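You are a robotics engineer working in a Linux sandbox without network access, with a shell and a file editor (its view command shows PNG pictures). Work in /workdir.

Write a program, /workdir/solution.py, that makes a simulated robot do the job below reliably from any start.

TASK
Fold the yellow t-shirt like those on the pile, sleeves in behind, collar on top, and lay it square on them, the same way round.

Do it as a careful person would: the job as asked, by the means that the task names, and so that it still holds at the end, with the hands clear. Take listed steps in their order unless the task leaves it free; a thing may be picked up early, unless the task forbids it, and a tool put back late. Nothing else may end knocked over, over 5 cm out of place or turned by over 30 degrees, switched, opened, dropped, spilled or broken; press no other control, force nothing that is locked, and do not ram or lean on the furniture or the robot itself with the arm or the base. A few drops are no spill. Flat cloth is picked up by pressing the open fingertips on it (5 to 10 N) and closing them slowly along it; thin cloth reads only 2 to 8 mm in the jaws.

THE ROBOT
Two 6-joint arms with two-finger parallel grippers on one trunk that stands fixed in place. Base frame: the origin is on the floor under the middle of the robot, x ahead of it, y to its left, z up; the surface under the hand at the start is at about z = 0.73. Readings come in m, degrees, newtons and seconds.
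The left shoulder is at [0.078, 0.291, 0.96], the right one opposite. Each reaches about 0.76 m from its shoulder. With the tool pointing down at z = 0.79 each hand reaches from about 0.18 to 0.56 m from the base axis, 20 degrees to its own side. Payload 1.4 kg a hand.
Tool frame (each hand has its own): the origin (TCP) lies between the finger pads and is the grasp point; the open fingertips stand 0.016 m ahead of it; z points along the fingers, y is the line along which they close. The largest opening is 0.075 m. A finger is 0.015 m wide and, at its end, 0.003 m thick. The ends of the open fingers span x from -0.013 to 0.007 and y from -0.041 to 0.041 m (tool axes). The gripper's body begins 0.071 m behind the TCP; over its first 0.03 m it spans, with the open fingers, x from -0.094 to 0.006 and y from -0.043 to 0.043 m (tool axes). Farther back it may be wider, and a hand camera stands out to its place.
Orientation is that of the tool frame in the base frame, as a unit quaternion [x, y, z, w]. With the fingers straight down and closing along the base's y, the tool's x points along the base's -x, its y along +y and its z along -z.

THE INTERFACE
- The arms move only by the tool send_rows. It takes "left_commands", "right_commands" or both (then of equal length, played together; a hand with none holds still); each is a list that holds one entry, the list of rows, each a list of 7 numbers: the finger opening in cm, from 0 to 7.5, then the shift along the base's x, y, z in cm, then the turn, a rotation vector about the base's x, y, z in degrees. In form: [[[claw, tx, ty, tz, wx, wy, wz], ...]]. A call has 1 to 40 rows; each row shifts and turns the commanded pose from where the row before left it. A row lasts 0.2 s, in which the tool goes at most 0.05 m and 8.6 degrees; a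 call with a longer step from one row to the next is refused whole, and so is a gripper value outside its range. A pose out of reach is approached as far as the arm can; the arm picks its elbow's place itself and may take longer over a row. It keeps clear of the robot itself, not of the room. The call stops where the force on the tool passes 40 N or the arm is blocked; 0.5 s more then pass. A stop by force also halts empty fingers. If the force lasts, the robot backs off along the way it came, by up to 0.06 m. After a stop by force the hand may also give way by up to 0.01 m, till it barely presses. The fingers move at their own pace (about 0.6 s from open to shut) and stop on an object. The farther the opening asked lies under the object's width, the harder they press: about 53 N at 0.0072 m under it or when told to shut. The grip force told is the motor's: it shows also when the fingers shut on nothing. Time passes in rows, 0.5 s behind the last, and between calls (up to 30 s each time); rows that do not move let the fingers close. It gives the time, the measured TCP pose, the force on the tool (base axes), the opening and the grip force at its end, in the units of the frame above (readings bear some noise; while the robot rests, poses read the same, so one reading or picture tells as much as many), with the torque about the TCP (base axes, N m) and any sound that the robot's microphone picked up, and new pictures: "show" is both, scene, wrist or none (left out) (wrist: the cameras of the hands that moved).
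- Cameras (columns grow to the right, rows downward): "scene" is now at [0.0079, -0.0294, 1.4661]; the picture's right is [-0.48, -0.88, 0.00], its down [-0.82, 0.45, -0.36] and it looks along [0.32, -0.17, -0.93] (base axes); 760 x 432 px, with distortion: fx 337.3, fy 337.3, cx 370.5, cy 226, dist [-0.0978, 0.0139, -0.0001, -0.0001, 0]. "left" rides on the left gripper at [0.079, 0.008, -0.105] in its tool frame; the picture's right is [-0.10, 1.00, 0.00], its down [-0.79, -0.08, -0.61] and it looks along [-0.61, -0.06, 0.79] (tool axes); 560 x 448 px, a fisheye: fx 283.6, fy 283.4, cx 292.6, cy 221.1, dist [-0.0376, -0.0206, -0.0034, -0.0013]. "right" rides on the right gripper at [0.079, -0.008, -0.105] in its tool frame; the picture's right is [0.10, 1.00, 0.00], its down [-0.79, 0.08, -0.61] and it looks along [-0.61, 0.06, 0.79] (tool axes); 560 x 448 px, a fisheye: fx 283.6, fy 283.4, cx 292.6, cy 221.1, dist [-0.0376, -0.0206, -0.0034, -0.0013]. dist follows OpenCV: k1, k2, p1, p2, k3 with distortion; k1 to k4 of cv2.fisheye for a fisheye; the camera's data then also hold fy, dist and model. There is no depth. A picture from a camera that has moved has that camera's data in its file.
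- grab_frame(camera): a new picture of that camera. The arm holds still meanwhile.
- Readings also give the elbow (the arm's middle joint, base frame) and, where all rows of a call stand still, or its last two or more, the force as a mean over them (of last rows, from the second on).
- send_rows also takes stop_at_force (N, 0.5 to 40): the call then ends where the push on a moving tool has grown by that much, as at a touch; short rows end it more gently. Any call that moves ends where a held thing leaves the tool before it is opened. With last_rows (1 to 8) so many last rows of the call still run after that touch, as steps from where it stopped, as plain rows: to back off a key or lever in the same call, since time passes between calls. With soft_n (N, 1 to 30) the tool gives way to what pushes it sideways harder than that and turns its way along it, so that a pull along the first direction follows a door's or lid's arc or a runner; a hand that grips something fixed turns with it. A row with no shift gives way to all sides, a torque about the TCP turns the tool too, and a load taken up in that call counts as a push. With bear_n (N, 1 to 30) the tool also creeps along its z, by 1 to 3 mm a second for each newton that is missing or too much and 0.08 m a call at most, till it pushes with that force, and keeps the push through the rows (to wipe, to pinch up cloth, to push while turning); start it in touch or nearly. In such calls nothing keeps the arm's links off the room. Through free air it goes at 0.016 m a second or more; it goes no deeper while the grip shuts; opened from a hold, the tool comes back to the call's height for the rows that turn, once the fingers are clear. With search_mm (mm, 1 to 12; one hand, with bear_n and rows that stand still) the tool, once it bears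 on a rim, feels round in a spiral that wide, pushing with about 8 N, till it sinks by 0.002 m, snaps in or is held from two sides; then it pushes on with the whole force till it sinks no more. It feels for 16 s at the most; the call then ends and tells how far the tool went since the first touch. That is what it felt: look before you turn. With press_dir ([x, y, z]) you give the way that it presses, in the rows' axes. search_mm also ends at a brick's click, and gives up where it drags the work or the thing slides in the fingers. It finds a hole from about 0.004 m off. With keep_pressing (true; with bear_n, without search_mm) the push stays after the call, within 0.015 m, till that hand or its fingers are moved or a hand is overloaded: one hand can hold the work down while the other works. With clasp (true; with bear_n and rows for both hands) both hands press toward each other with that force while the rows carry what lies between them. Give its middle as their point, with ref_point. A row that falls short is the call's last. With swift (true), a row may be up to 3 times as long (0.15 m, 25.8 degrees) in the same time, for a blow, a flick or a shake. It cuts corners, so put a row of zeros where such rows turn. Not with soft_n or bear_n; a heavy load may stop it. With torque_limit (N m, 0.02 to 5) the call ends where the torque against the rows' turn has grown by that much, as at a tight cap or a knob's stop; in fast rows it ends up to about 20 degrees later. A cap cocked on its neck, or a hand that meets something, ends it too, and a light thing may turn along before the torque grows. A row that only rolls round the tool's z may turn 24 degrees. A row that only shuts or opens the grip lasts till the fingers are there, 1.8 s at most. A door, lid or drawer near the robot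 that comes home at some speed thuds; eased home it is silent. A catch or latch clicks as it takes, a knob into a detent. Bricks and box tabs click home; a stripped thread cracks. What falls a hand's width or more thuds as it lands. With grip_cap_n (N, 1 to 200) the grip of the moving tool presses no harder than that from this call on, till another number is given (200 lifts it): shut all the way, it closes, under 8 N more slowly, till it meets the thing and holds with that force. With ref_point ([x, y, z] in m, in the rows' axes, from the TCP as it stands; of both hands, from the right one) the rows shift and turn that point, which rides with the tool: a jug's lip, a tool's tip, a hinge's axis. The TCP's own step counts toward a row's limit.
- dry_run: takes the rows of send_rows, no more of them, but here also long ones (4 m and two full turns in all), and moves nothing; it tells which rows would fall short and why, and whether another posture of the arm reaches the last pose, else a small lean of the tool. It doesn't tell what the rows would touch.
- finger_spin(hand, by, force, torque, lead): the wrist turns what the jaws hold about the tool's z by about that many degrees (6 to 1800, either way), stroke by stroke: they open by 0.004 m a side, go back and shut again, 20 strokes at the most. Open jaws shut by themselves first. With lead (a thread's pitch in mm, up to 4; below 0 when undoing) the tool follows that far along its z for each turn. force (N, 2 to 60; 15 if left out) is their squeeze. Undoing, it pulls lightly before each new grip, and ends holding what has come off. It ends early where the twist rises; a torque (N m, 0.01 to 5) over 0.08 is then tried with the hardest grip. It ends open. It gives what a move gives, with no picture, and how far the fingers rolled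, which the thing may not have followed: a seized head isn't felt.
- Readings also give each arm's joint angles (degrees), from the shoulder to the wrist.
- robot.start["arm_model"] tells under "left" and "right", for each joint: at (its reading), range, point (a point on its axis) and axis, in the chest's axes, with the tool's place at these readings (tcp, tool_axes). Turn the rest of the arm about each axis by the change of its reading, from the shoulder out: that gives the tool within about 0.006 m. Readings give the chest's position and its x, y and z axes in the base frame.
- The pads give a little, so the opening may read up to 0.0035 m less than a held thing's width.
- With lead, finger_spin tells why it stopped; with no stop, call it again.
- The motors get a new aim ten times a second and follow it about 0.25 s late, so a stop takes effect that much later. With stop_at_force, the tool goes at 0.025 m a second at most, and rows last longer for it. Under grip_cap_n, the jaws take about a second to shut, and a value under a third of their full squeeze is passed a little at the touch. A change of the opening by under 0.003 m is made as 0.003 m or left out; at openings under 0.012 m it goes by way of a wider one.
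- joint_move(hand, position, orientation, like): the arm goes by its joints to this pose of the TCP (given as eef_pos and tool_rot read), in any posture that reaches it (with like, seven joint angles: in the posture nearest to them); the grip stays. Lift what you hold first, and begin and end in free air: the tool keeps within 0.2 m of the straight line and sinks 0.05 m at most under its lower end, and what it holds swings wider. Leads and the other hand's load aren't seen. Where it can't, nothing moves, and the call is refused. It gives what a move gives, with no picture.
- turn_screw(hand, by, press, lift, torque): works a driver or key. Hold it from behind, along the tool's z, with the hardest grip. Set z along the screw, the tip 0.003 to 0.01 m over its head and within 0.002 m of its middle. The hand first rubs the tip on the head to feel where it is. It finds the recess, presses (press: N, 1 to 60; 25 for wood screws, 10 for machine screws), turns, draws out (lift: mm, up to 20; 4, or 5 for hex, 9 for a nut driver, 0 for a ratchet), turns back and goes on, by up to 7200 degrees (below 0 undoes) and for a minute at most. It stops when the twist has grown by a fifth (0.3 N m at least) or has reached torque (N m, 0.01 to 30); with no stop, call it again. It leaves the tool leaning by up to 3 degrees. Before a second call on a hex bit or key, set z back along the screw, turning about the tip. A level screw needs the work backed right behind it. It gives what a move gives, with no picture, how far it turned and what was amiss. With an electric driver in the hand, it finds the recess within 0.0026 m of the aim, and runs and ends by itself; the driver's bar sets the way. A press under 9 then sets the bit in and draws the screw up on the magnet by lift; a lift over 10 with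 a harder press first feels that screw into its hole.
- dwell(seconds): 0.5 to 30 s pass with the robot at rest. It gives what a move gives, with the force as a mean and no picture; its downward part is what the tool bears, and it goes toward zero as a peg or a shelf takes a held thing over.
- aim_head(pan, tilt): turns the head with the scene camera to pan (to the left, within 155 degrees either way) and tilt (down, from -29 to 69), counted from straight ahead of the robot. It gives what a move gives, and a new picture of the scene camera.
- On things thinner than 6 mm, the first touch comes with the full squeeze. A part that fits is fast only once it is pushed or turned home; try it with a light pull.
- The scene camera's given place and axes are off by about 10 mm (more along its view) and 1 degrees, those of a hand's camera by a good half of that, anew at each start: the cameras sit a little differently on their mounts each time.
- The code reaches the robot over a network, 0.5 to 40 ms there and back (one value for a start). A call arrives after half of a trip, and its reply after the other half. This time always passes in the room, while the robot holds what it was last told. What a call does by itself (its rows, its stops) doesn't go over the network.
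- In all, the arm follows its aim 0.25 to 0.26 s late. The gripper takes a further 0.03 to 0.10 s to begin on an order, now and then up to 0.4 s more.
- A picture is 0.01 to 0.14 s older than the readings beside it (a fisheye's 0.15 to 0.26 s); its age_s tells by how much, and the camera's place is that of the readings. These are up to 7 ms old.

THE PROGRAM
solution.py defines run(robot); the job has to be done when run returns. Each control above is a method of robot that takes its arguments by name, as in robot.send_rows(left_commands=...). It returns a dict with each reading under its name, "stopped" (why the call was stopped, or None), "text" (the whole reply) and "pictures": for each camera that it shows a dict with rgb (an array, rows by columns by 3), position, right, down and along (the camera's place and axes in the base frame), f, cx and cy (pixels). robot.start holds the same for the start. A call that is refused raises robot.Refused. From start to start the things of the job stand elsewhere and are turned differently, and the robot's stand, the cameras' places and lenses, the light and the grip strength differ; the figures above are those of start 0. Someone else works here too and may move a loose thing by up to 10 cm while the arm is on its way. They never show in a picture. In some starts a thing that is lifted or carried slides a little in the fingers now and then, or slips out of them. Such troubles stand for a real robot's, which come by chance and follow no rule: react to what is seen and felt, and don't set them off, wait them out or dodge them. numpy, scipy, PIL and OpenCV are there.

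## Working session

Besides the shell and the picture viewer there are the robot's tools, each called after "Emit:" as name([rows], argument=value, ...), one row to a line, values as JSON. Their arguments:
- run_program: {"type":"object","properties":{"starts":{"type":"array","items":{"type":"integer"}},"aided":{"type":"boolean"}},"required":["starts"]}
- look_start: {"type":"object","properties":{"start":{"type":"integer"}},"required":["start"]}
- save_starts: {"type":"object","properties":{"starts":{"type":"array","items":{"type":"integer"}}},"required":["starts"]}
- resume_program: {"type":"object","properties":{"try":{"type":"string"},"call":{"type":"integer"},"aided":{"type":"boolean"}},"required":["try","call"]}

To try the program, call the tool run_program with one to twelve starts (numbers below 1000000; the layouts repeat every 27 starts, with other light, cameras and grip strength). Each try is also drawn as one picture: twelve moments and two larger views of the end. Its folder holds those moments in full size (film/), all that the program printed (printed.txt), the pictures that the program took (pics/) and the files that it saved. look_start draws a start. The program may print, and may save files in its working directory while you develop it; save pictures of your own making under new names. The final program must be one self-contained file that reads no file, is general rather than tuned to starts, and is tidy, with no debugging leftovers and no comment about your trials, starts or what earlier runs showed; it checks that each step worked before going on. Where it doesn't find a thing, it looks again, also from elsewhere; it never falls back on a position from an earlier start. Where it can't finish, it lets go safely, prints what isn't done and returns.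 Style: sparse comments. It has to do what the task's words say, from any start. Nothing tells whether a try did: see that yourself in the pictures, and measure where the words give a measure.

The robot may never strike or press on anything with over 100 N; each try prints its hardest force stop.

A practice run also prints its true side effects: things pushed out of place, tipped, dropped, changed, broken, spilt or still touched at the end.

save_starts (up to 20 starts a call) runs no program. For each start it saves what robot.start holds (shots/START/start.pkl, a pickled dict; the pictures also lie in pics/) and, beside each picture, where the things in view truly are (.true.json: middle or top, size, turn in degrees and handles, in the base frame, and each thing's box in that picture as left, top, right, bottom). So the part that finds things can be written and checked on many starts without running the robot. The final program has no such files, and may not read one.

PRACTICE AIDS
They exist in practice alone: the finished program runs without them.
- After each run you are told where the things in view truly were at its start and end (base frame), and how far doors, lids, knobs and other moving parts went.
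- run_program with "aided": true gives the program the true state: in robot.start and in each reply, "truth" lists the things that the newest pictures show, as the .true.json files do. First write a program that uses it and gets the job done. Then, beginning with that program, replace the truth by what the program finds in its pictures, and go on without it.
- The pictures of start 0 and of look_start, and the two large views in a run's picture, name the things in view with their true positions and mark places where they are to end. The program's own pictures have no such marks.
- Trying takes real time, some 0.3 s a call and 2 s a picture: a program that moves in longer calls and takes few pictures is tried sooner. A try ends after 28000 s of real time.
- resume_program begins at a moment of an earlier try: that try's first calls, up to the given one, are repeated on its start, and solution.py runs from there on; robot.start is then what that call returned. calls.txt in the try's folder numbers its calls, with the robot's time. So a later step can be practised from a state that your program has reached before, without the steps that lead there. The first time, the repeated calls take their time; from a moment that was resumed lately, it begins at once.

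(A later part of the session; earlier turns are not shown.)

```bash
cd /workdir && cat src/4_job.py
```

```text
# ---------------------------------------------------------------- the job

PARK = Stop({h: A([0.36, 0.33 * s, 1.08]) for h, s in SIDE.items()}, dict.fromkeys(SIDE, (0, 50, 0)))
UPRIGHT, CARRYING = (1.5, 1, 30), (2, 0.7, 0.5)
OPENING = 4.0
GATHERED = 0.0055


class Job:
    crease = {'far': 0.08, 'near': 0.083}
    fold, grip, depth = 0.185, 0.279, 0.04
    ahead, height, behind = 0.07, 0.15, 0.08
    touch, end = 0.055, -0.015
    own = 'far'

    def __init__(self, robot):
        self.robot, self.arms = robot, Arms(robot)
        self.eye, self.lens = np.zeros(3), {h: np.zeros(3) for h in SIDE}
        self.room = self.scene = self.mark = self.home = None
        self.wary = True

    # ---- looking

    def look(self):
        """Parks the hands out of the way and takes a scene picture."""
        if not self.arms.go([PARK], 'scene'):
            self.arms.go([Stop({h: self.arms.tip(h) + [-0.02, 0.03 * s, 0.02] for h, s in SIDE.items()}), PARK])
            self.arms.last = self.robot.grab_frame(camera='scene')
        self.scene = self.arms.last['pictures']['scene']

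    def view(self, height):
        return View(dict(self.scene, position=self.scene['position'] + self.eye), height)

    def survey(self):
        """Finds the shirt, the pile and the wall; the shirt's size sets the scene camera's distance right."""
        self.robot.aim_head(pan=0, tilt=69)
        self.look()
        view = self.view(0.003)
        fits = [(*view.flat_shirt(mark), mark) for mark in view.prints()]
        if len(fits) < 2 or max(f[1] for f in fits) < 0.6:
            raise Again('the flat shirt and the pile are not both seen')
        shirt, _, scale, self.mark = max(fits, key=lambda f: f[1])
        self.eye += (self.scene['position'] - shirt.at(PRINT)) * (1 / scale - 1)
        view = self.view(0.003)
        shirt = view.flat_shirt(self.find(view))[0]
        self.home = self.find_pile(~morph(drawn(shirt), cv2.MORPH_DILATE, 25))[0]
        self.room = Room(self.arms.drift, view.wall(shirt), self.home)

    def find(self, view):
        """The print of the shirt being folded."""
        marks = view.prints()
        if self.room and len(marks) > 1:
            marks.remove(min(marks, key=lambda m: np.linalg.norm(m.origin - self.room.pile.origin)))
        mark = min(marks, key=lambda m: np.linalg.norm(m.origin - self.mark.origin), default=None)
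        if mark is None or np.linalg.norm(mark.origin - self.mark.origin) > 0.3:
            raise Again("the shirt's print is not seen")
        self.mark = mark
        return mark

    def find_pile(self, where=True):
        """The pile's frame (origin in its middle) and its layers."""
        view = self.view(PILE_HEIGHT - 0.002)
        mark = max(view.prints(), key=lambda m: np.linalg.norm(m.origin - self.mark.origin), default=self.mark)
        if np.linalg.norm(mark.origin - self.mark.origin) < 0.12:
            raise Again('the pile is not seen')
        mask = view.garment(mark) & where & (np.linalg.norm(mark.local(GRID), axis=2) < 0.16)
        frame = view.straightened(mark, mask, -0.035, 0.075)
        far = np.percentile(frame.local(GRID[mask])[:, 0], 99.7)
        return frame.moved(far - 0.085, 0.006), view.print_layers(0.002) + [Layer(0, mask, view.height, 0.012)]

    def picture(self, hand):
        cam = self.arms.last['pictures'].get(hand) or self.robot.grab_frame(camera=hand)['pictures'][hand]
        return cam, *self.arms.read(hand), self.arms.gap(hand)

    def correct(self, hands, layers, most=0.04):
        """Sets the hands' drift from their cameras, which also shows whether the cloth is still where it was seen."""
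        for hand in hands:
            cam, tip, R, gap = self.picture(hand)
            cam = dict(cam, position=cam['position'] + R.apply(self.lens[hand]))
            drift, share = locate(cam, tip, R, gap, layers, self.arms.drift[hand], most / 3)
            note('locate', hand, drift - self.arms.drift[hand], share)  # DEBUG
            if share > 0.55 and np.linalg.norm(drift - self.arms.drift[hand]) < most:
                self.arms.drift[hand] = drift + (tip - self.arms.aim[hand][0]) * [0.6, 0.6, 0]
            elif self.wary:
                raise Again('the cloth is not where it was seen')

    def flat_layers(self, view, shirt, folded):
        def open_side(P):
            return shirt.local(P)[:, 1] * folded < 0.02

        return [Layer(0, drawn(shirt), 0.004, 0.002, open_side)] + view.print_layers(0.003)

    def calibrate(self):
        """Holds the fingers over plain cloth, to see where they are for their cameras and on the map."""
        view = self.view(0.003)
        shirt = view.flat_shirt(self.find(view))[0]
        todo = list(SIDE)
        for u, v, z in ((0.08, 0.095, 0.06), (0.12, 0.09, 0.035)):
            stop = Stop({h: shirt.at(u, v * s, z) for h, s in SIDE.items()}, dict.fromkeys(SIDE, (shirt.heading, 0, 0)), 5.0)
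            self.arms.go(self.room.route([stop]), 'wrist')
            for hand in list(todo):
                shift = lens_shift(*self.picture(hand))
                if shift is not None:
                    self.lens[hand] = shift
                    todo.remove(hand)
            if not todo:
                break
        note('lens', self.lens)  # DEBUG
        self.correct(SIDE, self.flat_layers(view, shirt, 0), 0.06)

    # ---- gripping

    def holds(self, hand):
        """Thin cloth reads about 2 mm when squeezed hard, and more when it is not."""
        return 0.02 > self.arms.gap(hand) > (0.0013 if self.arms.last[hand + '_finger_force'] > 25 else 0.002)

    def pinch(self, tips, angles):
        """Presses the open fingers on the cloth and closes them slowly along it."""
        todo = list(tips)
        for press in (8, 11, 13):
            touch = {h: tips[h] + UP * 0.004 for h in todo}
            path = [Stop(touch, angles, rows=2), Stop(touch, press=press, rows=2)]
            path += [Stop(touch, claw=claw, press=press + 0.3 * (i % 2 == 0)) for i, claw in enumerate(np.linspace(OPENING, 1.3, 7)[1:])]
            self.arms.must(path + [Stop(touch, claw=0, press=press + 0.6)])
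            todo = [h for h in todo if not self.holds(h)]
            if not todo:
                return
            touch = {h: touch[h] for h in todo}
            self.arms.must([Stop(touch, claw=OPENING, press=2, rows=3), Stop({h: p + UP * 0.012 for h, p in touch.items()}, rows=2)])
        raise Again('the fingers do not take the cloth')

    def lift(self, path):
        """Plays a path with cloth in both hands; where one has lost it, the other puts it back."""
        if not (self.arms.go(path) and all(self.holds(h) for h in SIDE)):
            self.arms.go(path[::-1])
            raise Again('the shirt slipped from the fingers')

    def let_go(self, way=0.0):
        """Opens the fingers, draws them back along themselves, then up and apart."""
        arms, angles = self.arms, self.arms.angles()
        tips = {h: arms.tip(h) + way for h in SIDE}
        opening = Stop({h: tips[h] + UP * 0.002 for h in SIDE}, claw={h: max(3.0, arms.claw[h]) for h in SIDE}, rows=3)
        drawn_out = {h: tips[h] - arms.aim[h][1].apply([0, 0, 0.035]) for h in SIDE}
        clear = {h: A([min(p[0], self.room.wall - 0.14), p[1] + 0.1 * SIDE[h], p[2] + 0.06]) for h, p in drawn_out.items()}
        easy = {h: a * [1, 1, 0.3] for h, a in angles.items()}
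        arms.go([opening] + self.room.route([Stop(drawn_out, angles, rows=2), Stop(clear, easy)], guess=angles))

    # ---- the sides

    def span(self, shirt, side, near):
        """Where along a crease to grip, and how far back the hands must go to pass the sill on their way up."""
        x, slope = shirt.at(0, side * 0.08)[0], shirt.e[0]
        room = (self.room.wall - 0.112 - x) / slope
        far = np.clip(room, np.clip(room + 0.022, 0.3, 0.33), 0.35)
        back = max(0, far - room)
        return {'near': np.clip((0.236 + self.arms.drift[near][0] - x) / slope + back, 0.028, 0.07), 'far': far}, back

    def first_side(self, shirt):
        """The side to begin with, and where that fold should leave the shirt for the other side's."""
        middle = shirt.at(0.19)
        side = 1 if middle[1] < 0 else -1
        y = side * max(side * middle[1] + 0.02, 0)
        if side > 0:
            y = max(middle[1] + 0.02, min(y, self.room.pile.origin[1] - 0.29))
        shift = abs(y - middle[1])
        slack = np.degrees((shift - 0.015) / 0.17)
        x = np.clip(middle[0], min(0.4, self.room.wall - 0.262), self.room.wall - 0.262)
        x = min(x, middle[0] + 0.25 * shift)
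        return side, Frame((x, y), shirt.heading - np.clip(shirt.heading, -slack, slack)).moved(-0.19)

    def fold_side(self, folded):
        """Lifts the shirt along a crease till the side hangs free, and lays it down again over that side."""
        arms, room, view = self.arms, self.room, self.view(0.003)
        shirt = view.flat_shirt(self.find(view), folded)[0]
        side, goal = (-folded, shirt.moved(0, -folded * 0.008)) if folded else self.first_side(shirt)
        first = 'left' if side > 0 else 'right'
        second = other(first)
        far, near = (first, second) if self.own == 'far' else (second, first)
        span, back = self.span(shirt, side, near)
        goal = goal.moved(-self.span(goal, side, near)[1] if not folded else -back)
        note('side', side, far, shirt.origin, shirt.heading, goal.origin, goal.heading, span, back)  # DEBUG
        yaw = dict.fromkeys(SIDE, 0.0)
        stiff = {first: (2, 1, 1), second: (4, 1, 6)}

        def crease(frame, v=0.0, z=0.0, taut=0.0, **options):
            tips = {far: frame.at(span['far'] + taut, side * (self.crease['far'] + v), z),
                    near: frame.at(span['near'] - taut, side * (self.crease['near'] + v), z)}
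            return Stop(tips, {h: (frame.heading + yaw[h], 32 if h == far else -8, -side * 40 * (h == first)) for h in tips}, **options)

        both = room.postures(crease(goal, 0, 0.04), stiff)[0]
        yaw = {h: both[h][0] - goal.heading for h in SIDE}
        stiff = {first: (8, 1, 1), second: (8, 1, 6)}
        stop = crease(shirt)
        tips, upright = stop.tips, {h: (*a[:2], 0) for h, a in stop.angles.items()}
        hover = {far: tips[far] + [-0.03, 0.02 * SIDE[far], 0.05], near: tips[near] + UP * 0.03}
        aside = hover[second] + [0.01, 0.13 * SIDE[second], 0.04]
        layers = self.flat_layers(view, shirt, folded)

        arms.must(room.route([Stop({first: hover[first], second: aside}, upright, OPENING)], (3, 1, 3)), 'wrist')
        self.correct([first], layers if first == far else layers[:1])
        angles = room.postures(Stop({first: tips[first]}, upright), (8, 1, 30))[0]
        arms.must([Stop({first: tips[first] + UP * 0.018}, angles)])
        self.pinch({first: tips[first]}, angles)
        held = tips[first] + UP * 0.018
        angles = room.postures(Stop({first: held, second: tips[second]}, stop.angles), {**stiff, second: (8, 1, 30)})[0]
        arms.must([Stop({first: held}, {first: angles[first] * [1, 1, 0.5]}, rows=2),
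                   Stop({first: held, second: (aside + hover[second]) / 2}, angles)]
                  + room.route([Stop({first: held, second: hover[second]}, angles, step=0.03)], stiff), 'wrist')
        self.correct([second], layers if second == far else layers[:1])
        arms.must([Stop({first: held, second: tips[second] + UP * 0.018}, angles)])
        self.pinch({second: tips[second]}, angles)

        top = 0.148 if folded else 0.158
        start, peak = crease(shirt.moved(-back), taut=0.002), crease(goal, -top, top, 0.002)
        rise = [Stop({h: p + (peak.tips[h] - p) * [f ** 1.3, f ** 1.3, f] for h, p in start.tips.items()}, peak.angles, step=0.025,
                     rows=3 if f < 0.3 else 1) for f in (0.16, 0.45, 0.7, 1)]
        fall = [crease(goal, v, z, 0.002, step=0.017) for v, z in (
            (0.012 - top, top - 0.004), (0.035 - top, top - 0.022), (-0.075, 0.085), (-0.035, 0.045), (-0.008, 0.022), (0, 0.015))]
        room.route(rise + fall, stiff, arms.angles())
        self.lift(rise)
        arms.go(fall)
        self.let_go(goal.n * side * 0.008)
        self.look()
        return side

    # ---- the lower half

    def fold_half(self):
        """Lifts the middle of the strip and lays the chest over the lower half."""
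        view = self.view(0.008)
        mark = self.find(view)
        mask = view.garment(mark)
        strip = view.straightened(mark, mask, -0.22, 0.07).moved(self.fold - PRINT)
        note('strip', strip.origin, strip.heading, view.sides(strip, mask, [-0.17, -0.09, 0, 0.09, 0.16]))  # DEBUG
        edges = dict(zip(SIDE, np.median(view.sides(strip, mask, [-0.015, 0, 0.015]), 0)))

        def stop(u, z, apart=0.0, **options):
            tips = {h: strip.at(u, edges[h] + s * (apart - 0.022), z) for h, s in SIDE.items()}
            return Stop(tips, {h: (strip.heading - 90 * s, 28, 0) for h, s in SIDE.items()}, **options)

        angles = self.room.postures(stop(0, 0), UPRIGHT)[0]
        self.arms.go(self.room.route([stop(0, 0.1, 0.07, claw=OPENING)], guess=angles) + [Stop(stop(0, 0.035).tips, angles)], 'wrist')
        self.correct(SIDE, view.print_layers(0.003) + [Layer(0, mask, view.height, 0.004)])
        self.pinch(stop(0, 0).tips, angles)
        x = [p[0] for p in stop(0, 0).tips.values()]
        ahead, lift = min(self.ahead, self.room.wall - 0.11 - max(x)), self.height
        behind = min(self.behind, min(x) - max(d[0] for d in self.arms.drift.values()) - 0.225)
        rise = [stop(0, 0.03, rows=3), stop(0.3 * ahead, 0.65 * lift, step=0.02), stop(0.7 * ahead, 0.93 * lift, step=0.02), stop(ahead + 0.005, lift, step=0.02)]
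        fall = [stop(ahead - 0.02, lift - 0.01, step=0.015), stop(0.03 - behind, 0.05, step=0.02), stop(-behind, 0.02, step=0.015)]
        self.room.route(rise + fall, guess=angles)
        self.lift(rise)
        self.arms.go(fall)
        self.let_go(-strip.e * 0.008)
        self.look()

    # ---- the pile

    def carry_stop(self, frame, u, z, half, lean=35, **options):
        tips = {h: frame.at(u, s * half, z) for h, s in SIDE.items()}
        return Stop(tips, {h: (frame.heading, 12, -s * lean) for h, s in SIDE.items()}, **options)

    def shortfall(self, pile):
        """How far the pile has to come to the right for the right hand to reach over it."""
        room = Room(self.arms.drift, self.room.wall, pile)
        for shift in np.arange(0, 0.26, 0.01):
            room.pile = pile.moved(0, -shift)
            stops = [self.carry_stop(room.pile, u, PILE_HEIGHT + z, 0.048) for u, z in ((self.touch, 0.1), (self.end, 0.016))]
            fits = [room.postures(Stop({'right': s.tips['right']}, s.angles), CARRYING) for s in stops]
            if all(over < 0.002 and cost < 900 for _, over, cost in fits):
                break
        return shift

    def slide_pile(self, pile, layers, shift):
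        """Pushes the pile sideways by its foot, with both fingertips of the left hand."""
        side, arms = -np.sign(shift), self.arms

        def stop(v, z, **options):
            return Stop({'left': pile.at(-0.005, side * v, z)}, {'left': (pile.heading + 90 * side, -12, 0)}, 7.5, **options)

        arms.go(self.room.route([stop(0.13, 0.14), stop(0.125, 0.06)], (6, 1, 6)), 'wrist')
        self.correct(['left'], layers)
        sag = np.clip(arms.read('left')[0][2] - arms.aim['left'][0][2], -0.012, 0.008)
        end, low = 0.09 - abs(shift), 0.01 - sag
        arms.go(self.room.route([stop(0.118, low, step=0.02), stop(0.095, low, step=0.012)], (6, 1, 6)))
        self.room.pile = pile.moved(0, shift)
        arms.go(self.room.route([stop(end, low, step=0.012)], (6, 1, 6)), 'both')
        arms.go(self.room.route([stop(end + 0.035, 0.02, step=0.02), stop(end + 0.045, 0.14)], (6, 1, 6)))
        self.look()

    def bring_pile(self):
        for _ in range(3):
            self.room.pile, layers = self.find_pile()
            shift = self.shortfall(self.room.pile)
            note('pile', self.room.pile.origin, self.room.pile.heading, shift)  # DEBUG
            if not shift:
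                return
            self.slide_pile(self.room.pile, layers, -shift - 0.012)

    def gather(self, edges, heading, layers):
        """One finger comes down inside each side edge; the other sweeps in along the mat, under all layers."""
        wide = self.depth + 0.016
        low = Stop({h: edges[h] + UP * 0.05 for h in SIDE}, {h: (heading, 10, -12 * s) for h, s in SIDE.items()})
        tilt = {h: a[1] for h, a in self.room.postures(low, (30, 1, 30))[0].items()}

        def stop(hands, gap, press=0.0, z=0.0, out=0.0, **options):
            lean = np.interp(gap, [0.015, wide], [30, 12])
            inward, up = self.depth - out - gap / 2 * np.cos(np.radians(lean)), 0.003 + z + gap / 2 * np.sin(np.radians(lean))
            tips = {h: edges[h] - unit(heading + 90) * SIDE[h] * inward + UP * up for h in hands}
            return Stop(tips, {h: (heading, tilt[h], -lean * SIDE[h]) for h in hands}, 100 * gap if gap > 0.01 else 0, press, **options)

        self.arms.must(self.room.route([stop(SIDE, wide, z=0.12, out=0.05)]) + [stop(SIDE, wide, z=0.045, out=0.01)], 'wrist')
        self.correct(SIDE, layers)
        todo = list(SIDE)
        for attempt in range(3):
            path = [stop(todo, wide, z=0.03), stop(todo, wide, rows=3), stop(todo, wide, 3 + attempt, rows=2)]
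            self.arms.must(path + [stop(todo, gap, 3 + attempt) for gap in np.linspace(wide, 0.016, 11)[1:]] + [stop(todo, 0.01, 3)], 'wrist')
            todo = [h for h in todo if self.arms.gap(h) < GATHERED]
            if not todo or attempt == 2:
                return
            self.arms.go([stop(todo, wide, z=0.01, rows=4), stop(todo, wide, z=0.045)])
            edges = {h: p - unit(heading) * 0.012 * (h in todo) for h, p in edges.items()}

    def stack(self):
        """Takes the packet by both sides and lays it on the pile, far end first."""
        arms, room = self.arms, self.room
        room.pile, layers = self.find_pile()
        pile, on_mat = room.pile, dict(arms.drift)
        arms.go(room.route([self.carry_stop(pile, 0, PILE_HEIGHT + z, half, claw=1.5) for z, half in ((0.16, 0.07), (0.06, 0.052))], CARRYING), 'wrist')
        self.correct(SIDE, layers)
        on_pile = dict(arms.drift)
        arms.go(room.route([self.carry_stop(pile, -0.03, PILE_HEIGHT + 0.15, 0.07)], CARRYING))
        arms.drift.update(on_mat)

        view, low = self.view(0.02), self.view(0.012)
        mark = self.find(view)
        mask = low.garment(mark)
        packet = low.straightened(mark, mask, -0.045, 0.06).moved(self.grip - PRINT)
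        note('packet', packet.origin, packet.heading, low.sides(packet, mask, [-0.055, -0.03, 0, 0.03, 0.06, 0.08]), packet.local(GRID[mask]).min(0), packet.local(GRID[mask]).max(0))  # DEBUG
        left, right = np.median(low.sides(packet, mask, [-0.01, 0, 0.01]), 0)
        self.gather({'left': packet.at(0, left), 'right': packet.at(0, right)}, packet.heading, view.print_layers(0.003) + [Layer(0, mask, low.height, 0.006)])
        packet, half = packet.moved(0, (left + right) / 2), (left - right) / 2 - self.depth + 0.004
        top = min(0.03, room.wall - 0.17 - packet.origin[0])
        rise = room.route([self.carry_stop(packet, min(top, 0) * 0.3, 0.04, half, 32, rows=3), self.carry_stop(packet, top * 0.7, 0.1, half, step=0.025),
                           self.carry_stop(packet, top, 0.19, half, step=0.025)], CARRYING)
        arms.go(rise, 'both')

        start, over, turned = packet.at(top), pile.at(self.touch), pile.heading - packet.heading
        path = []
        for f in (0.33, 0.66, 1):
            stop = self.carry_stop(Frame(start + (over - start) * f, packet.heading + turned * f), 0, 0.19, half, step=0.025)
            stop.tips = {h: p + (1 - f) * (on_pile[h] - arms.drift[h]) for h, p in stop.tips.items()}
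            path.append(stop)
        arms.drift.update(on_pile)
        arms.go(room.route(path, CARRYING, arms.angles()))
        lay = [(self.touch, 0.1), (self.touch - 0.035, 0.075), (self.end + 0.01, 0.04), (self.end, 0.016)]
        arms.go(room.route([self.carry_stop(pile, u, PILE_HEIGHT + z, half, step=0.015) for u, z in lay], CARRYING, arms.angles()), 'wrist')
        tips, angles = {h: arms.tip(h) for h in SIDE}, arms.angles()

        def apart(v, z, **options):
            return Stop({h: tips[h] + pile.n * s * v + UP * z for h, s in SIDE.items()}, angles, **options)

        arms.go([apart(0.012, 0, claw=3.0, rows=3)] + room.route([apart(0.045, 0.005, rows=3), apart(0.06, 0.06), apart(0.06, 0.13)], guess=angles))
        room.pile_height = 2 * PILE_HEIGHT
        self.look()

    def return_pile(self):
        shift = self.room.pile.local(self.home.origin)[1]
        if shift > 0.025:
            view = self.view(PILE_HEIGHT + 0.02)
            self.wary = False
            self.slide_pile(self.room.pile, view.print_layers(0.004), shift)

    # ---- the whole

    def attempt(self, step, *args):
        """Where a step finds things otherwise than seen, it lets go, looks again and begins anew."""
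        for left in (2, 1, 0):
            self.wary = left == 2
            try:
                return step(*args)
            except Again as why:
                note('AGAIN', why)  # DEBUG
                if not left:
                    raise
                self.retreat()

    def retreat(self):
        if self.room and min(self.arms.tip(h)[2] for h in SIDE) < TABLE + 0.1:
            self.let_go()
        self.look()

    def work(self):
        self.attempt(self.survey)
        self.attempt(self.calibrate)
        self.attempt(self.fold_side, self.attempt(self.fold_side, 0))
        self.attempt(self.fold_half)
        self.attempt(self.bring_pile)
        self.attempt(self.stack)
        self.return_pile()


def run(robot):
    job = Job(robot)
    try:
        job.work()
    except (Unfinished, robot.Refused) as why:
        print('Not done: the shirt is not folded on the pile;', why)
        job.retreat()
```

```bash
cd /workdir && cat src/5_debug.py; echo ------; cat b.py; echo ------; cat build.py; echo -----; cat seq.py; echo -----; cat rep.py; echo ----; cat lg.sh; echo ----; cat sh2.py; echo ----; cat fake.py; echo; cat lib.py
```

```text
import time as _time, json as _json, sys as _sys
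_T0 = _time.time()
np.set_printoptions(precision=3, suppress=True, linewidth=200)
def _fmt(v):
    if isinstance(v, np.ndarray): return str(v.round(3).tolist()).replace(', ', ',')
    if isinstance(v, dict): return ' '.join(k[0] + _fmt(x) for k, x in v.items())
    return '%.3f' % v if isinstance(v, float) else str(v)
def log(*a): print(*[_fmt(v) for v in a], file=open('log.txt', 'a'))
def note(tag, *a):
    if tag == 'locate' and hasattr(locate, 'info'):
        x, n = locate.info; return log('   locate', a[0][0], 'change', (a[1][:2] * 1000).round().astype(int), 'd', (x[:3] * 1000).round().astype(int), 'rot', np.degrees(x[3:]).round().astype(int), 'k %.2f n %d' % (a[2], n))
    log('  #' + tag, *a)
_go, _route, _N = Arms.go, Room.route, [0]
_JOB = []
def _truth(L):
    T = L.get('truth') or []
    t = [t for t in T if t['name'] == 'yellow t-shirt']; p = [t for t in T if t['name'].startswith('folded')]
    if t and p:
        p.sort(key=lambda q: -q['centre'][2]); F = Frame(p[0]['centre'], p[0]['yaw'] + 90); t = t[0]
        if np.linalg.norm(F.local(A(t['centre']))) > 0.1: F = Frame((0, 0), 0)
        try: log('  #truth corners', F.local(A(t['corners'])), 'own', F.local(A(t['own_corners'])), 'neck', F.local(A(t['neck'])), 'top', t['top_z'], 'pile', [(q['centre'][:2], q['yaw'] + 90) for q in p])
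        except Exception as e: log('  #truth', repr(e), str(t))
def _logged(s, stops, show=None):
    f = _sys._getframe(1)
    if f.f_code.co_name == 'must': f = f.f_back
    tag = f.f_code.co_name
    if tag == 'look': tag = 'look_' + f.f_back.f_code.co_name
    ok = _go(s, stops, show); L = s.last
    msg = '%-16s r%.0f t%.1f' % (tag[:16], _time.time() - _T0, L['time'])
    for h in SIDE:
        if any(h in k.tips for k in stops):
            p, R = s.read(h); want = [k.tips[h] for k in stops if h in k.tips][-1] - s.drift[h]
            msg += ' | %s %.3f %.3f %.3f (%d %d %d) e%s Fz %.0f g %.1f/%.0f' % (h[0], *p, *angles_of(R), _fmt(((p - want) * 1000).round().astype(int)), L[h + '_wrist_force'][2], L[h + '_finger_gap'] * 1000, L[h + '_finger_force'])
    log(msg)
    for line in L['text'].split('\n'):
        if line and line.split(':')[0].split('_')[0] not in ('time', 'left', 'right', 'chest position', 'chest axes', 'head pan, tilt', 'stops so far') and 'joints allow' not in line and 'pictures' not in line and 'hardest' not in line: log('    !', line[:200])
    if show and type(s.robot).__name__ != 'Fake':
        from PIL import Image
        _N[0] += 1
        for name, c in L.get('pictures', {}).items():
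            f = 'p%02d_%s_%s' % (_N[0], tag, name); d = {k: (v.tolist() if hasattr(v, 'tolist') else v) for k, v in c.items() if k != 'rgb'}
            if name in SIDE: d.update(tip=s.read(name)[0].tolist(), quat=L[name + '_tool_rot'], gap=s.gap(name), drift=s.drift[name].tolist(), lens=_JOB[0].lens[name].tolist())
            else: d.update(eye=_JOB[0].eye.tolist(), truth=L.get('truth'))
            Image.fromarray(c['rgb']).save(f + '.png'); _json.dump(d, open(f + '.json', 'w'))
        if show != 'wrist': _truth(L)
    return ok
def _routed(s, stops, *a, **k):
    _route(s, stops, *a, **k)
    for q in stops:
        o = s.strain(q.tips, A([[q.angles[h] for h in q.tips]]))[0]
        if o.max() > 0.004: log('      posture', _sys._getframe(1).f_code.co_name, q.tips, {h: A(v).round() for h, v in q.angles.items()}, 'bad %.3f' % o.max(), (['reach', 'close', 'q4', 'q6', 'table', 'wall', 'side', 'stand', 'sill', 'pile'] * len(q.tips) + ['arms'])[o.argmax()])
    return stops
Arms.go, Room.route = _logged, _routed
_init = Job.__init__
def _made(s, robot):
    _init(s, robot); _JOB[:] = [s]
    k = VARIANT.get(round(robot.start['pictures']['scene']['f'], 2) if 'scene' in robot.start['pictures'] else 0, {}); s.__dict__.update(k); log('variant', str(k))
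Job.__init__ = _made
------
from build import build
X=dict(own='far'); Y=dict(own='near')
build(variants={3:X,10:X,24:X,19:X,16:X,12:X,8:Y,7:Y,6:Y,20:Y,5:Y,14:Y})
------
import sys,glob,pickle,re,os
def build(variants=None,extra='',final=False):
    t=''.join(open(f).read() for f in sorted(glob.glob('/workdir/src/[1-4]*.py')))
    if final: t=''.join(l for l in t.splitlines(True) if '# DEBUG' not in l)
    else:
        V={}
        for s,k in (variants or {}).items(): V[round(pickle.load(open(f'/workdir/shots/{s}/start.pkl','rb'))['pictures']['scene']['f'],2)]=k
        assert len(V)==len(variants or {})
        t+=open('/workdir/src/5_debug.py').read()+'VARIANT = %r\n'%V+extra
    open('/workdir/solution.py','w').write(t)
if __name__=='__main__': build(final='final' in sys.argv)
-----
import sys,glob,json,numpy as np,cv2,lib
from PIL import Image, ImageDraw
run=sys.argv[1]; S=sys.argv[2].split(','); res=float(sys.argv[3]) if len(sys.argv)>3 else 0.0021
def norm(a):
    a=a.astype(float); return np.clip((a/np.percentile(a,98))**0.8*235,0,255).astype('u1')
rows=[]
for s in S:
    P=sorted(glob.glob(f'runs/{run}_start{s}/p*look*scene.png')); row=[]
    for tag,k in (('fold_side',0),('fold_side',1),('fold_half',-1),('',-1)):
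        Q=[p for p in P if tag in p]
        if len(Q)<=max(k,0): row.append(None); continue
        p=Q[k]; c=lib.load(p[:-4]); c['position']=np.array(c['position'])+c['eye']; T=c.get('truth') or []
        t=[t for t in T if t['name']=='yellow t-shirt']; 
        m=np.array(t[0]['centre']) if t else np.array([0.42,0,0.73]) if tag else np.array([0.4,0.36,0.79])
        w=0.23 if tag=='fold_side' else 0.16; r=res*w/0.23
        im=Image.fromarray(norm(lib.topview(c,z=0.735 if m[2]<0.77 else 0.785,x=(m[0]-w,m[0]+w),y=(m[1]-w,m[1]+w),res=r)))
        ImageDraw.Draw(im).text((3,3),s+' '+p.split('/')[-1][:-10],fill='red'); row.append(im)
    rows.append(row)
n=int(0.46/res)+1; per=(len(S)+1)//2 if len(S)>4 else len(S)
W=Image.new('RGB',(n*4*(2 if len(S)>4 else 1),n*per))
for i,row in enumerate(rows):
    for j,im in enumerate(row):
        if im: W.paste(im,((i//per*4+j)*n,i%per*n))
W.save('v/a.png')
-----
import sys,re
run=sys.argv[1]
for s in sys.argv[2].split(','):
    L=open(f'runs/{run}_start{s}/log.txt').read().split('\n'); out=[]; last=''
    for l in L:
        if l.startswith('    !'):
            m=re.search(r'(left|right).*?(limit at 40|other arm|robot.s body|leant on something, up to \d+|joint \d|blocked|stretch|left the tool|slid)',l); e='!%s:%s'%(last,(m[1][0]+' '+m[2][-12:]) if m else l[5:60])
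            if e not in out: out.append(e)
        elif re.search(r' r\d+ t',l):
            last=l[:16].strip()
            if last in('pinch','gather') and re.search(r'g [\d.]+/[1-9]\d',l): out.append(last[0]+' '+','.join(re.findall(r'g ([\d.]+)/\d+',l)))
        elif '#AGAIN' in l: out.append('AGAIN '+l[9:40])
        elif '#side ' in l: out.append('S'+' '.join(l.split()[1:3]))
        elif 'locate' in l and float(re.search(r'k ([\d.]+)',l)[1])<0.6: out.append('k'+re.search(r'k ([\d.]+)',l)[1])
    print(s,' | '.join(out))
----
#!/bin/bash
# run start from to
grep -v '^calib\|#lens\|#sides\|^variant\|^look_\|^let_go' runs/$1_start$2/log.txt | sed 's/ \+r[0-9]* t/ t/; s/(the readings.*//; s/Fz /F/g; s/ 0\./ ./g' | cut -c1-170 | sed -n "$3,$4p"
----
import sys,glob
from PIL import Image, ImageDraw
import numpy as np
run=sys.argv[1]; S=sys.argv[2].split(','); ims=[]; sc=0.75 if len(S)>4 else 0.9
for pat in sys.argv[3:]:
    for s in S:
        P=sorted(glob.glob(f'runs/{run}_start{s}/p*{pat}*.png'))
        if not P: ims.append(Image.new('RGB',(9,9))); continue
        p=P[-1]; im=Image.open(p).convert('RGB')
        im=im.crop((60,40,510,400)) if 'scene' in p else im.crop((30,0,530,400))
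        im=im.resize((int(500*sc),int(400*sc)),Image.BICUBIC)
        a=np.array(im).astype(float); im=Image.fromarray(np.clip((a/np.percentile(a,97))**0.8*235,0,255).astype('u1'))
        ImageDraw.Draw(im).text((3,3),s+' '+p.split('/')[-1],fill='red'); ims.append(im)
c=len(S); w,h=int(500*sc),int(400*sc); W=Image.new('RGB',(w*c,h*((len(ims)+c-1)//c)))
for i,im in enumerate(ims): W.paste(im,(i%c*w,i//c*h))
W.save('v/a.png')
----
import pickle, json, sys, glob, os, time, numpy as np
from scipy.spatial.transform import Rotation as Rot
import solution as S, lib
def cam(n,pat):
    c=lib.load(sorted(glob.glob(f'/workdir/runs/022_start{n}/p*{pat}.png'))[0][:-4])
    for k in ('position','right','down','along'): c[k]=np.array(c[k])
    return c
class Fake:
    fake=1
    class Refused(Exception): pass
    def __init__(s,n):
        s.n=n; s.start=pickle.load(open(f'/workdir/shots/{n}/start.pkl','rb')); s.st=dict(s.start); s.st['text']=''; s.st['stopped']=None; s.k=0
    def aim_head(s,**k): return s.st
    def grab_frame(s,**k): return s.st
    def send_rows(s,**k):
        st=dict(s.st)
        for h in ('left','right'):
            if h+'_commands' in k:
                p=np.array(st[h+'_eef_pos']);R=Rot.from_quat(st[h+'_tool_rot']); rows=k[h+'_commands'][0]
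                assert len(rows)<=40
                for r in rows:
                    assert np.linalg.norm(r[1:4])<=5 and np.linalg.norm(r[4:])<=8.6 and 0<=r[0]<=7.5,r
                    p=p+np.array(r[1:4])/100;R=Rot.from_rotvec(r[4:],degrees=True)*R
                st[h+'_eef_pos']=p.round(5).tolist();st[h+'_tool_rot']=R.as_quat().tolist(); st[h+'_finger_gap']=max(0.006,r[0]/100)
        if k.get('show')=='scene':
            st['pictures']={'scene':cam(s.n,['start_scene','op1_park_scene','op2_park_scene','op3_park_scene'][min(s.k,3)])}; s.k+=1
        st['time']+=0.5+0.2*len(rows); s.st=st; return st
if __name__=='__main__':
    os.chdir('/tmp'); S.Job.correct=lambda *a,**k:None; S.lens_shift=lambda *a:np.zeros(3); S.Job.picture=lambda *a:()
    for n in sys.argv[1:]:
        if os.path.exists('log.txt'): os.remove('log.txt')
        t=time.time(); S.run(Fake(int(n))); L=open('log.txt').read().split('\n')
        print(n,'cpu %.1f'%(time.time()-t),L[-2][:40],*[l[:190] for l in L if '#' in l or 'posture' in l][:24],sep='\n')

import numpy as np, cv2, json, pickle
from PIL import Image
def project(cam, P):
    P=np.asarray(P,float); d=P-np.asarray(cam['position'])
    x=d@np.asarray(cam['right']); y=d@np.asarray(cam['down']); z=d@np.asarray(cam['along'])
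    k=cam['dist']
    if cam['model']=='fisheye':
        r=np.hypot(x,y)+1e-12; th=np.arctan2(r,z); t2=th*th
        td=th*(1+t2*(k[0]+t2*(k[1]+t2*(k[2]+t2*k[3])))); u=td*x/r; v=td*y/r; ok=th<1.2
    else:
        zz=np.maximum(z,1e-6); a=x/zz; b=y/zz; r2=a*a+b*b; s=1+r2*(k[0]+r2*(k[1]+r2*k[4]))
        u=a*s+2*k[2]*a*b+k[3]*(r2+2*a*a); v=b*s+k[2]*(r2+2*b*b)+2*k[3]*a*b; ok=(z>0)&(r2<3.5)
    return np.where(ok,cam['f']*u+cam['cx'],-9), np.where(ok,cam['fy']*v+cam['cy'],-9)
def topview(cam,z=0.732,x=(0.1,0.8),y=(-0.5,0.7),res=0.001):
    X,Y=np.meshgrid(np.arange(x[1],x[0],-res),np.arange(y[1],y[0],-res),indexing='ij')
    u,v=project(cam,np.stack([X,Y,np.full_like(X,z)],-1))
    return cv2.remap(np.ascontiguousarray(cam['rgb']),u.astype('f4'),v.astype('f4'),cv2.INTER_CUBIC)
def grid(im,x,y,res,step=0.05):
    im=im.copy()
    for gx in np.arange(np.ceil(x[0]/step),x[1]/step)*step:
        r=int(round((x[1]-gx)/res)); im[min(r,im.shape[0]-1),::6]=(255,0,255); cv2.putText(im,'%.2f'%gx,(0,r),0,0.4,(255,0,0))
    for gy in np.arange(np.ceil(y[0]/step),y[1]/step)*step:
        c=int(round((y[1]-gy)/res)); im[::6,min(c,im.shape[1]-1)]=(255,0,255); cv2.putText(im,'%.2f'%gy,(c,12),0,0.35,(255,0,0))
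    return im
def load(p):
    c=json.load(open(p+'.json')); c['rgb']=np.array(Image.open(p+'.png').convert('RGB')); return c
def ray(cam,u,v):
    p=np.array([[[u,v]]],float); K=np.array([[cam['f'],0,cam['cx']],[0,cam['fy'],cam['cy']],[0,0,1]])
    if cam['model']=='fisheye': q=cv2.fisheye.undistortPoints(p,K,np.array(cam['dist'],float))[0,0]
    else: q=cv2.undistortPoints(p,K,np.array(cam['dist'],float))[0,0]
    d=q[0]*np.array(cam['right'])+q[1]*np.array(cam['down'])+np.array(cam['along']); return d/np.linalg.norm(d)
def sheet(paths,out,cols=3,scale=1.0,crop=None):
    from PIL import ImageDraw
    ims=[]
    for p in paths:
        im=Image.open(p).convert('RGB')
        if crop and 'scene' in p or crop and 'film' in p: im=im.crop(crop)
        im=im.resize((int(im.width*scale),int(im.height*scale)),Image.BICUBIC); ImageDraw.Draw(im).text((3,3),p.split('/')[-1],fill='red'); ims.append(im)
    w=max(i.width for i in ims);h=max(i.height for i in ims)
    W=Image.new('RGB',(w*cols,h*((len(ims)+cols-1)//cols)))
    for i,im in enumerate(ims): W.paste(im,(i%cols*w,i//cols*h))
    W.save(out)
```

```bash
cd /workdir && cp -r src src_026 && python3 rep.py 026 3,10,24,19,16,12,8,7,6,20,5,14; python3 seq.py 026 3,10,24,19,16,12; cp v/a.png v/b.png; python3 seq.py 026 8,7,6,20,5,14; ls runs/026_start3
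```

```text
3 S1 left | p 3.6 | p 4.0 | S-1 right | p 3.3 | p 3.6 | p 4.0,4.6 | g 7.6,7.6
10 S1 left | p 3.5 | p 4.2 | S-1 right | p 3.2 | p 3.8 | p 4.6,4.6 | k0.56 | g 7.0,8.4
24 S-1 right | p 2.6 | S1 left | p 4.3 | p 4.3,6.6 | AGAIN the pile is not seen | AGAIN the pile is not seen | AGAIN the pile is not seen
19 S-1 right | p 3.4 | p 2.0 | S1 left | p 3.4 | AGAIN the fingers do not take the clo | S1 left | k0.38 | p 5.4 | p 2.9 | k0.50 | AGAIN the cloth is not where it was s | k0.52 | p 3.6,3.2 | g 8.7,7.1 | k0.00
16 S1 left | p 3.2 | p 3.7 | S-1 right | p 3.6 | p 2.6 | p 3.2,4.3 | g 7.8,8.3
12 S-1 right | p 4.2 | S1 left | p 3.8 | p 3.8 | p 4.5,4.2 | g 7.7,9.0
8 S-1 left | p 2.7 | p 3.9 | S1 right | p 3.2 | p 2.5 | p 4.3,1.8 | g 8.3,8.3
7 S1 right | p 4.5 | p 3.8 | S-1 left | p 3.8 | k0.58 | p 3.5 | k0.59 | p 6.2,6.1 | g 7.8,8.5
6 S-1 left | p 3.6 | p 3.3 | S1 right | p 3.6 | p 3.3 | p 2.7,4.2 | k0.52 | AGAIN the cloth is not where it was s | k0.53 | g 8.4,6.9
20 S1 right | p 4.1 | S-1 left | p 2.7 | p 3.7 | p 4.1,4.1 | g 7.1,7.8
5 S1 right | p 4.0 | S-1 left | p 3.2 | p 6.4,6.0 | g 8.4,7.6
14 S1 right | p 3.6 | p 4.0 | S-1 left | p 3.6 | p 3.6 | p 4.3,2.5 | g 8.6,8.6
calls.txt
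film
film.png
log.txt
p01_look_survey_scene.json
p01_look_survey_scene.png
p02_calibrate_left.json
p02_calibrate_left.png
p02_calibrate_right.json
p02_calibrate_right.png
p03_calibrate_left.json
p03_calibrate_left.png
p03_calibrate_right.json
p03_calibrate_right.png
p04_fold_side_left.json
p04_fold_side_left.png
p04_fold_side_right.json
p04_fold_side_right.png
p05_fold_side_left.json
p05_fold_side_left.png
p05_fold_side_right.json
p05_fold_side_right.png
p06_look_fold_side_scene.json
p06_look_fold_side_scene.png
p07_fold_side_left.json
p07_fold_side_left.png
p07_fold_side_right.json
p07_fold_side_right.png
p08_fold_side_left.json
p08_fold_side_left.png
p08_fold_side_right.json
p08_fold_side_right.png
p09_look_fold_side_scene.json
p09_look_fold_side_scene.png
p10_fold_half_left.json
p10_fold_half_left.png
p10_fold_half_right.json
p10_fold_half_right.png
p11_look_fold_half_scene.json
p11_look_fold_half_scene.png
p12_stack_left.json
p12_stack_left.png
p12_stack_right.json
p12_stack_right.png
p13_gather_left.json
p13_gather_left.png
p13_gather_right.json
p13_gather_right.png
p14_gather_left.json
p14_gather_left.png
p14_gather_right.json
p14_gather_right.png
p15_stack_left.json
p15_stack_left.png
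p15_stack_right.json
p15_stack_right.png
p15_stack_scene.json
p15_stack_scene.png
p16_stack_left.json
p16_stack_left.png
p16_stack_right.json
p16_stack_right.png
p17_look_stack_scene.json
p17_look_stack_scene.png
pics
printed.txt
solution.py
```

View /workdir/v/b.png

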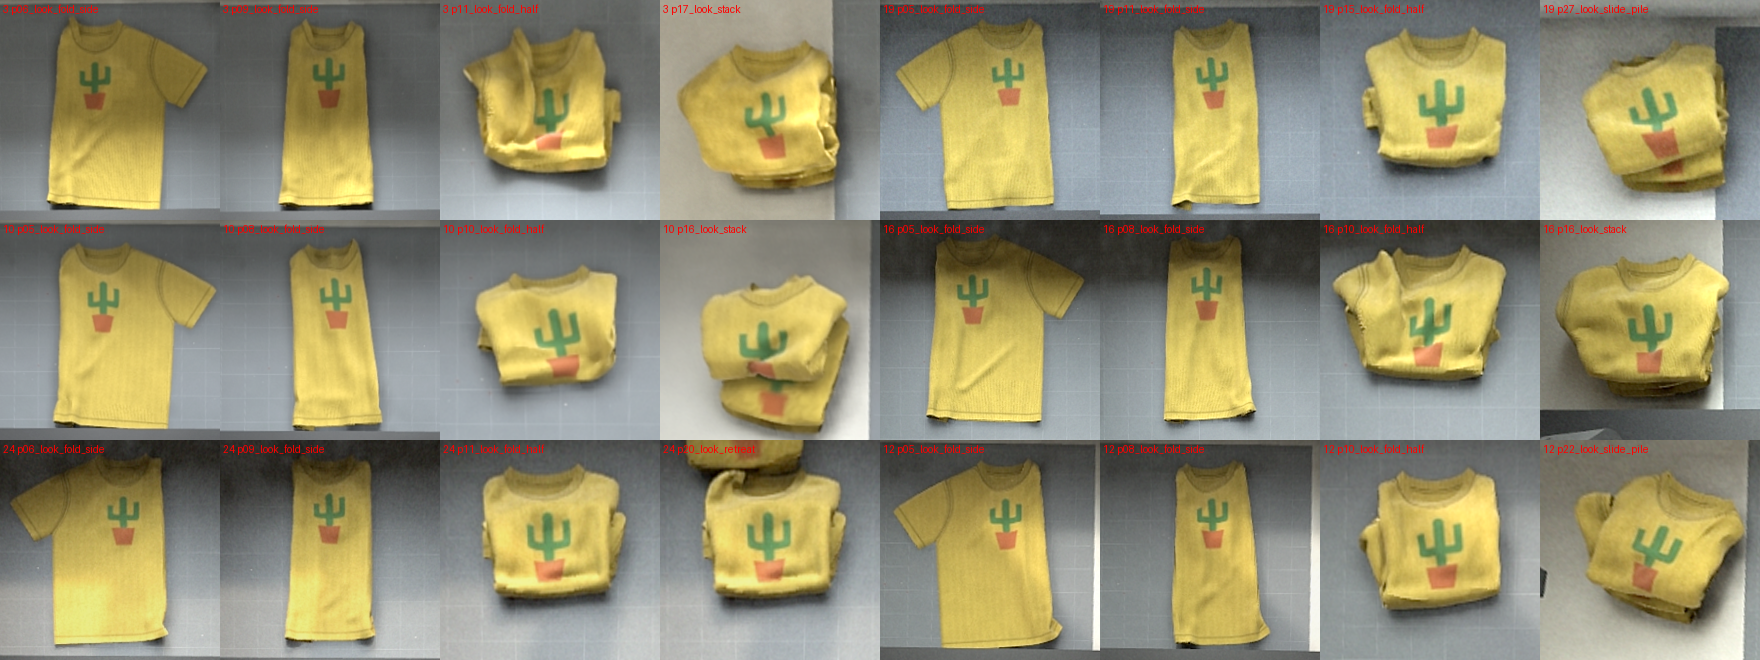

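View /workdir/v/a.png

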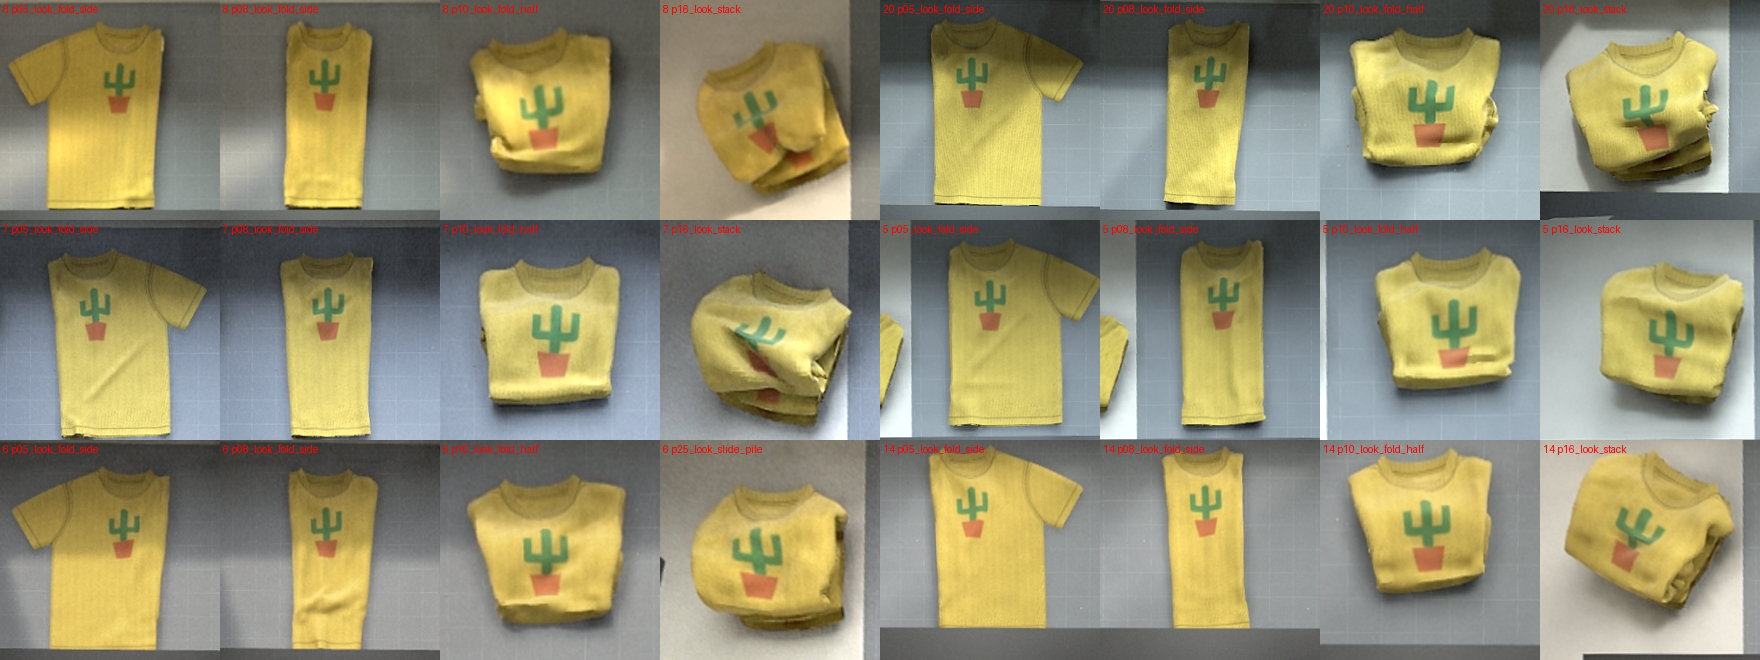

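```bash
cd /workdir && for s in 3 10 19 16 12 8 7 6 20 5 14; do echo "== $s"; grep '#truth' runs/026_start$s/log.txt | tail -1 | cut -c1-330; done; ls runs/026_start5/film; python3 -c "
from PIL import Image
print(Image.open('runs/026_start5/film.png').size)"; cat runs/026_start5/printed.txt
```

```text
== 3
  #truth corners [[-0.09,-0.083],[0.077,-0.082],[0.045,0.125],[-0.082,0.096]] own [[-0.016,0.07],[-0.015,-0.066],[0.039,0.01],[0.056,0.063]] neck [0.086,-0.006] top 0.815 pile [([0.376, 0.347], 5.0), ([0.37, 0.352], 2.0)]
== 10
  #truth corners [[-0.024,-0.077],[0.095,-0.079],[0.059,0.109],[-0.058,0.085]] own [[-0.0,0.082],[0.072,-0.037],[0.108,-0.014],[0.062,0.003]] neck [0.092,0.008] top 0.813 pile [([0.389, 0.393], -12.0), ([0.383, 0.402], -14.0)]
== 19
  #truth corners [[-0.051,-0.091],[0.082,-0.082],[0.035,0.112],[-0.095,0.076]] own [[-0.032,0.06],[0.013,-0.033],[0.033,0.026],[0.054,0.003]] neck [0.077,0.018] top 0.816 pile [([0.471, 0.336], 3.0), ([0.464, 0.337], 1.0)]
== 16
  #truth corners [[-0.107,-0.072],[0.046,-0.122],[0.063,0.111],[-0.075,0.093]] own [[0.04,0.086],[-0.001,-0.084],[0.037,-0.011],[0.068,0.08]] neck [0.079,-0.023] top 0.807 pile [([0.32, 0.322], 8.0), ([0.314, 0.329], 5.0)]
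== 12
  #truth corners [[0.1,-0.084],[0.072,0.055],[-0.097,0.047],[-0.072,-0.1]] own [[0.01,0.077],[-0.028,-0.077],[0.025,-0.005],[0.017,-0.064]] neck [0.088,-0.036] top 0.810 pile [([0.404, 0.493], -20.0), ([0.395, 0.493], -22.0)]
== 8
  #truth corners [[-0.071,-0.058],[0.061,-0.094],[0.072,0.098],[-0.087,0.089]] own [[0.009,0.064],[0.015,-0.024],[0.059,-0.004],[0.045,-0.017]] neck [0.082,0.021] top 0.820 pile [([0.389, 0.371], 23.0), ([0.38, 0.378], 20.0)]
== 7
  #truth corners [[0.092,-0.055],[0.049,0.112],[-0.098,0.07],[-0.066,-0.091]] own [[-0.008,0.068],[0.038,-0.029],[0.033,0.031],[0.039,0.02]] neck [0.079,-0.004] top 0.821 pile [([0.512, 0.317], -14.0), ([0.505, 0.322], -17.0)]
== 6
  #truth corners [[-0.089,-0.073],[0.053,-0.1],[0.071,0.102],[-0.079,0.1]] own [[0.001,0.059],[0.02,-0.051],[0.04,-0.037],[0.053,0.007]] neck [0.085,-0.002] top 0.821 pile [([0.406, 0.433], 6.0), ([0.4, 0.437], 4.0)]
== 20
  #truth corners [[-0.068,-0.084],[0.062,-0.111],[0.059,0.107],[-0.087,0.084]] own [[0.019,0.043],[0.02,-0.049],[0.052,0.005],[0.044,0.027]] neck [0.082,-0.017] top 0.815 pile [([0.316, 0.335], 11.0), ([0.309, 0.341], 9.0)]
== 5
  #truth corners [[0.07,-0.094],[0.054,0.104],[-0.101,0.079],[-0.097,-0.086]] own [[0.011,0.051],[0.048,-0.057],[0.043,0.007],[0.034,0.01]] neck [0.074,-0.011] top 0.812 pile [([0.356, 0.284], -13.0), ([0.349, 0.29], -16.0)]
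== 14
  #truth corners [[0.048,-0.105],[0.06,0.1],[-0.098,0.082],[-0.102,-0.072]] own [[-0.016,0.052],[-0.028,-0.023],[0.056,0.012],[0.016,0.013]] neck [0.082,-0.006] top 0.816 pile [([0.379, 0.388], -26.0), ([0.371, 0.395], -28.0)]
00_0s.png
01_4s.png
02_16s.png
03_30s.png
04_40s.png
05_54s.png
06_60s.png
07_70s.png
08_81s.png
09_97s.png
10_107s.png
11_113s.png
(1280, 1000)
```

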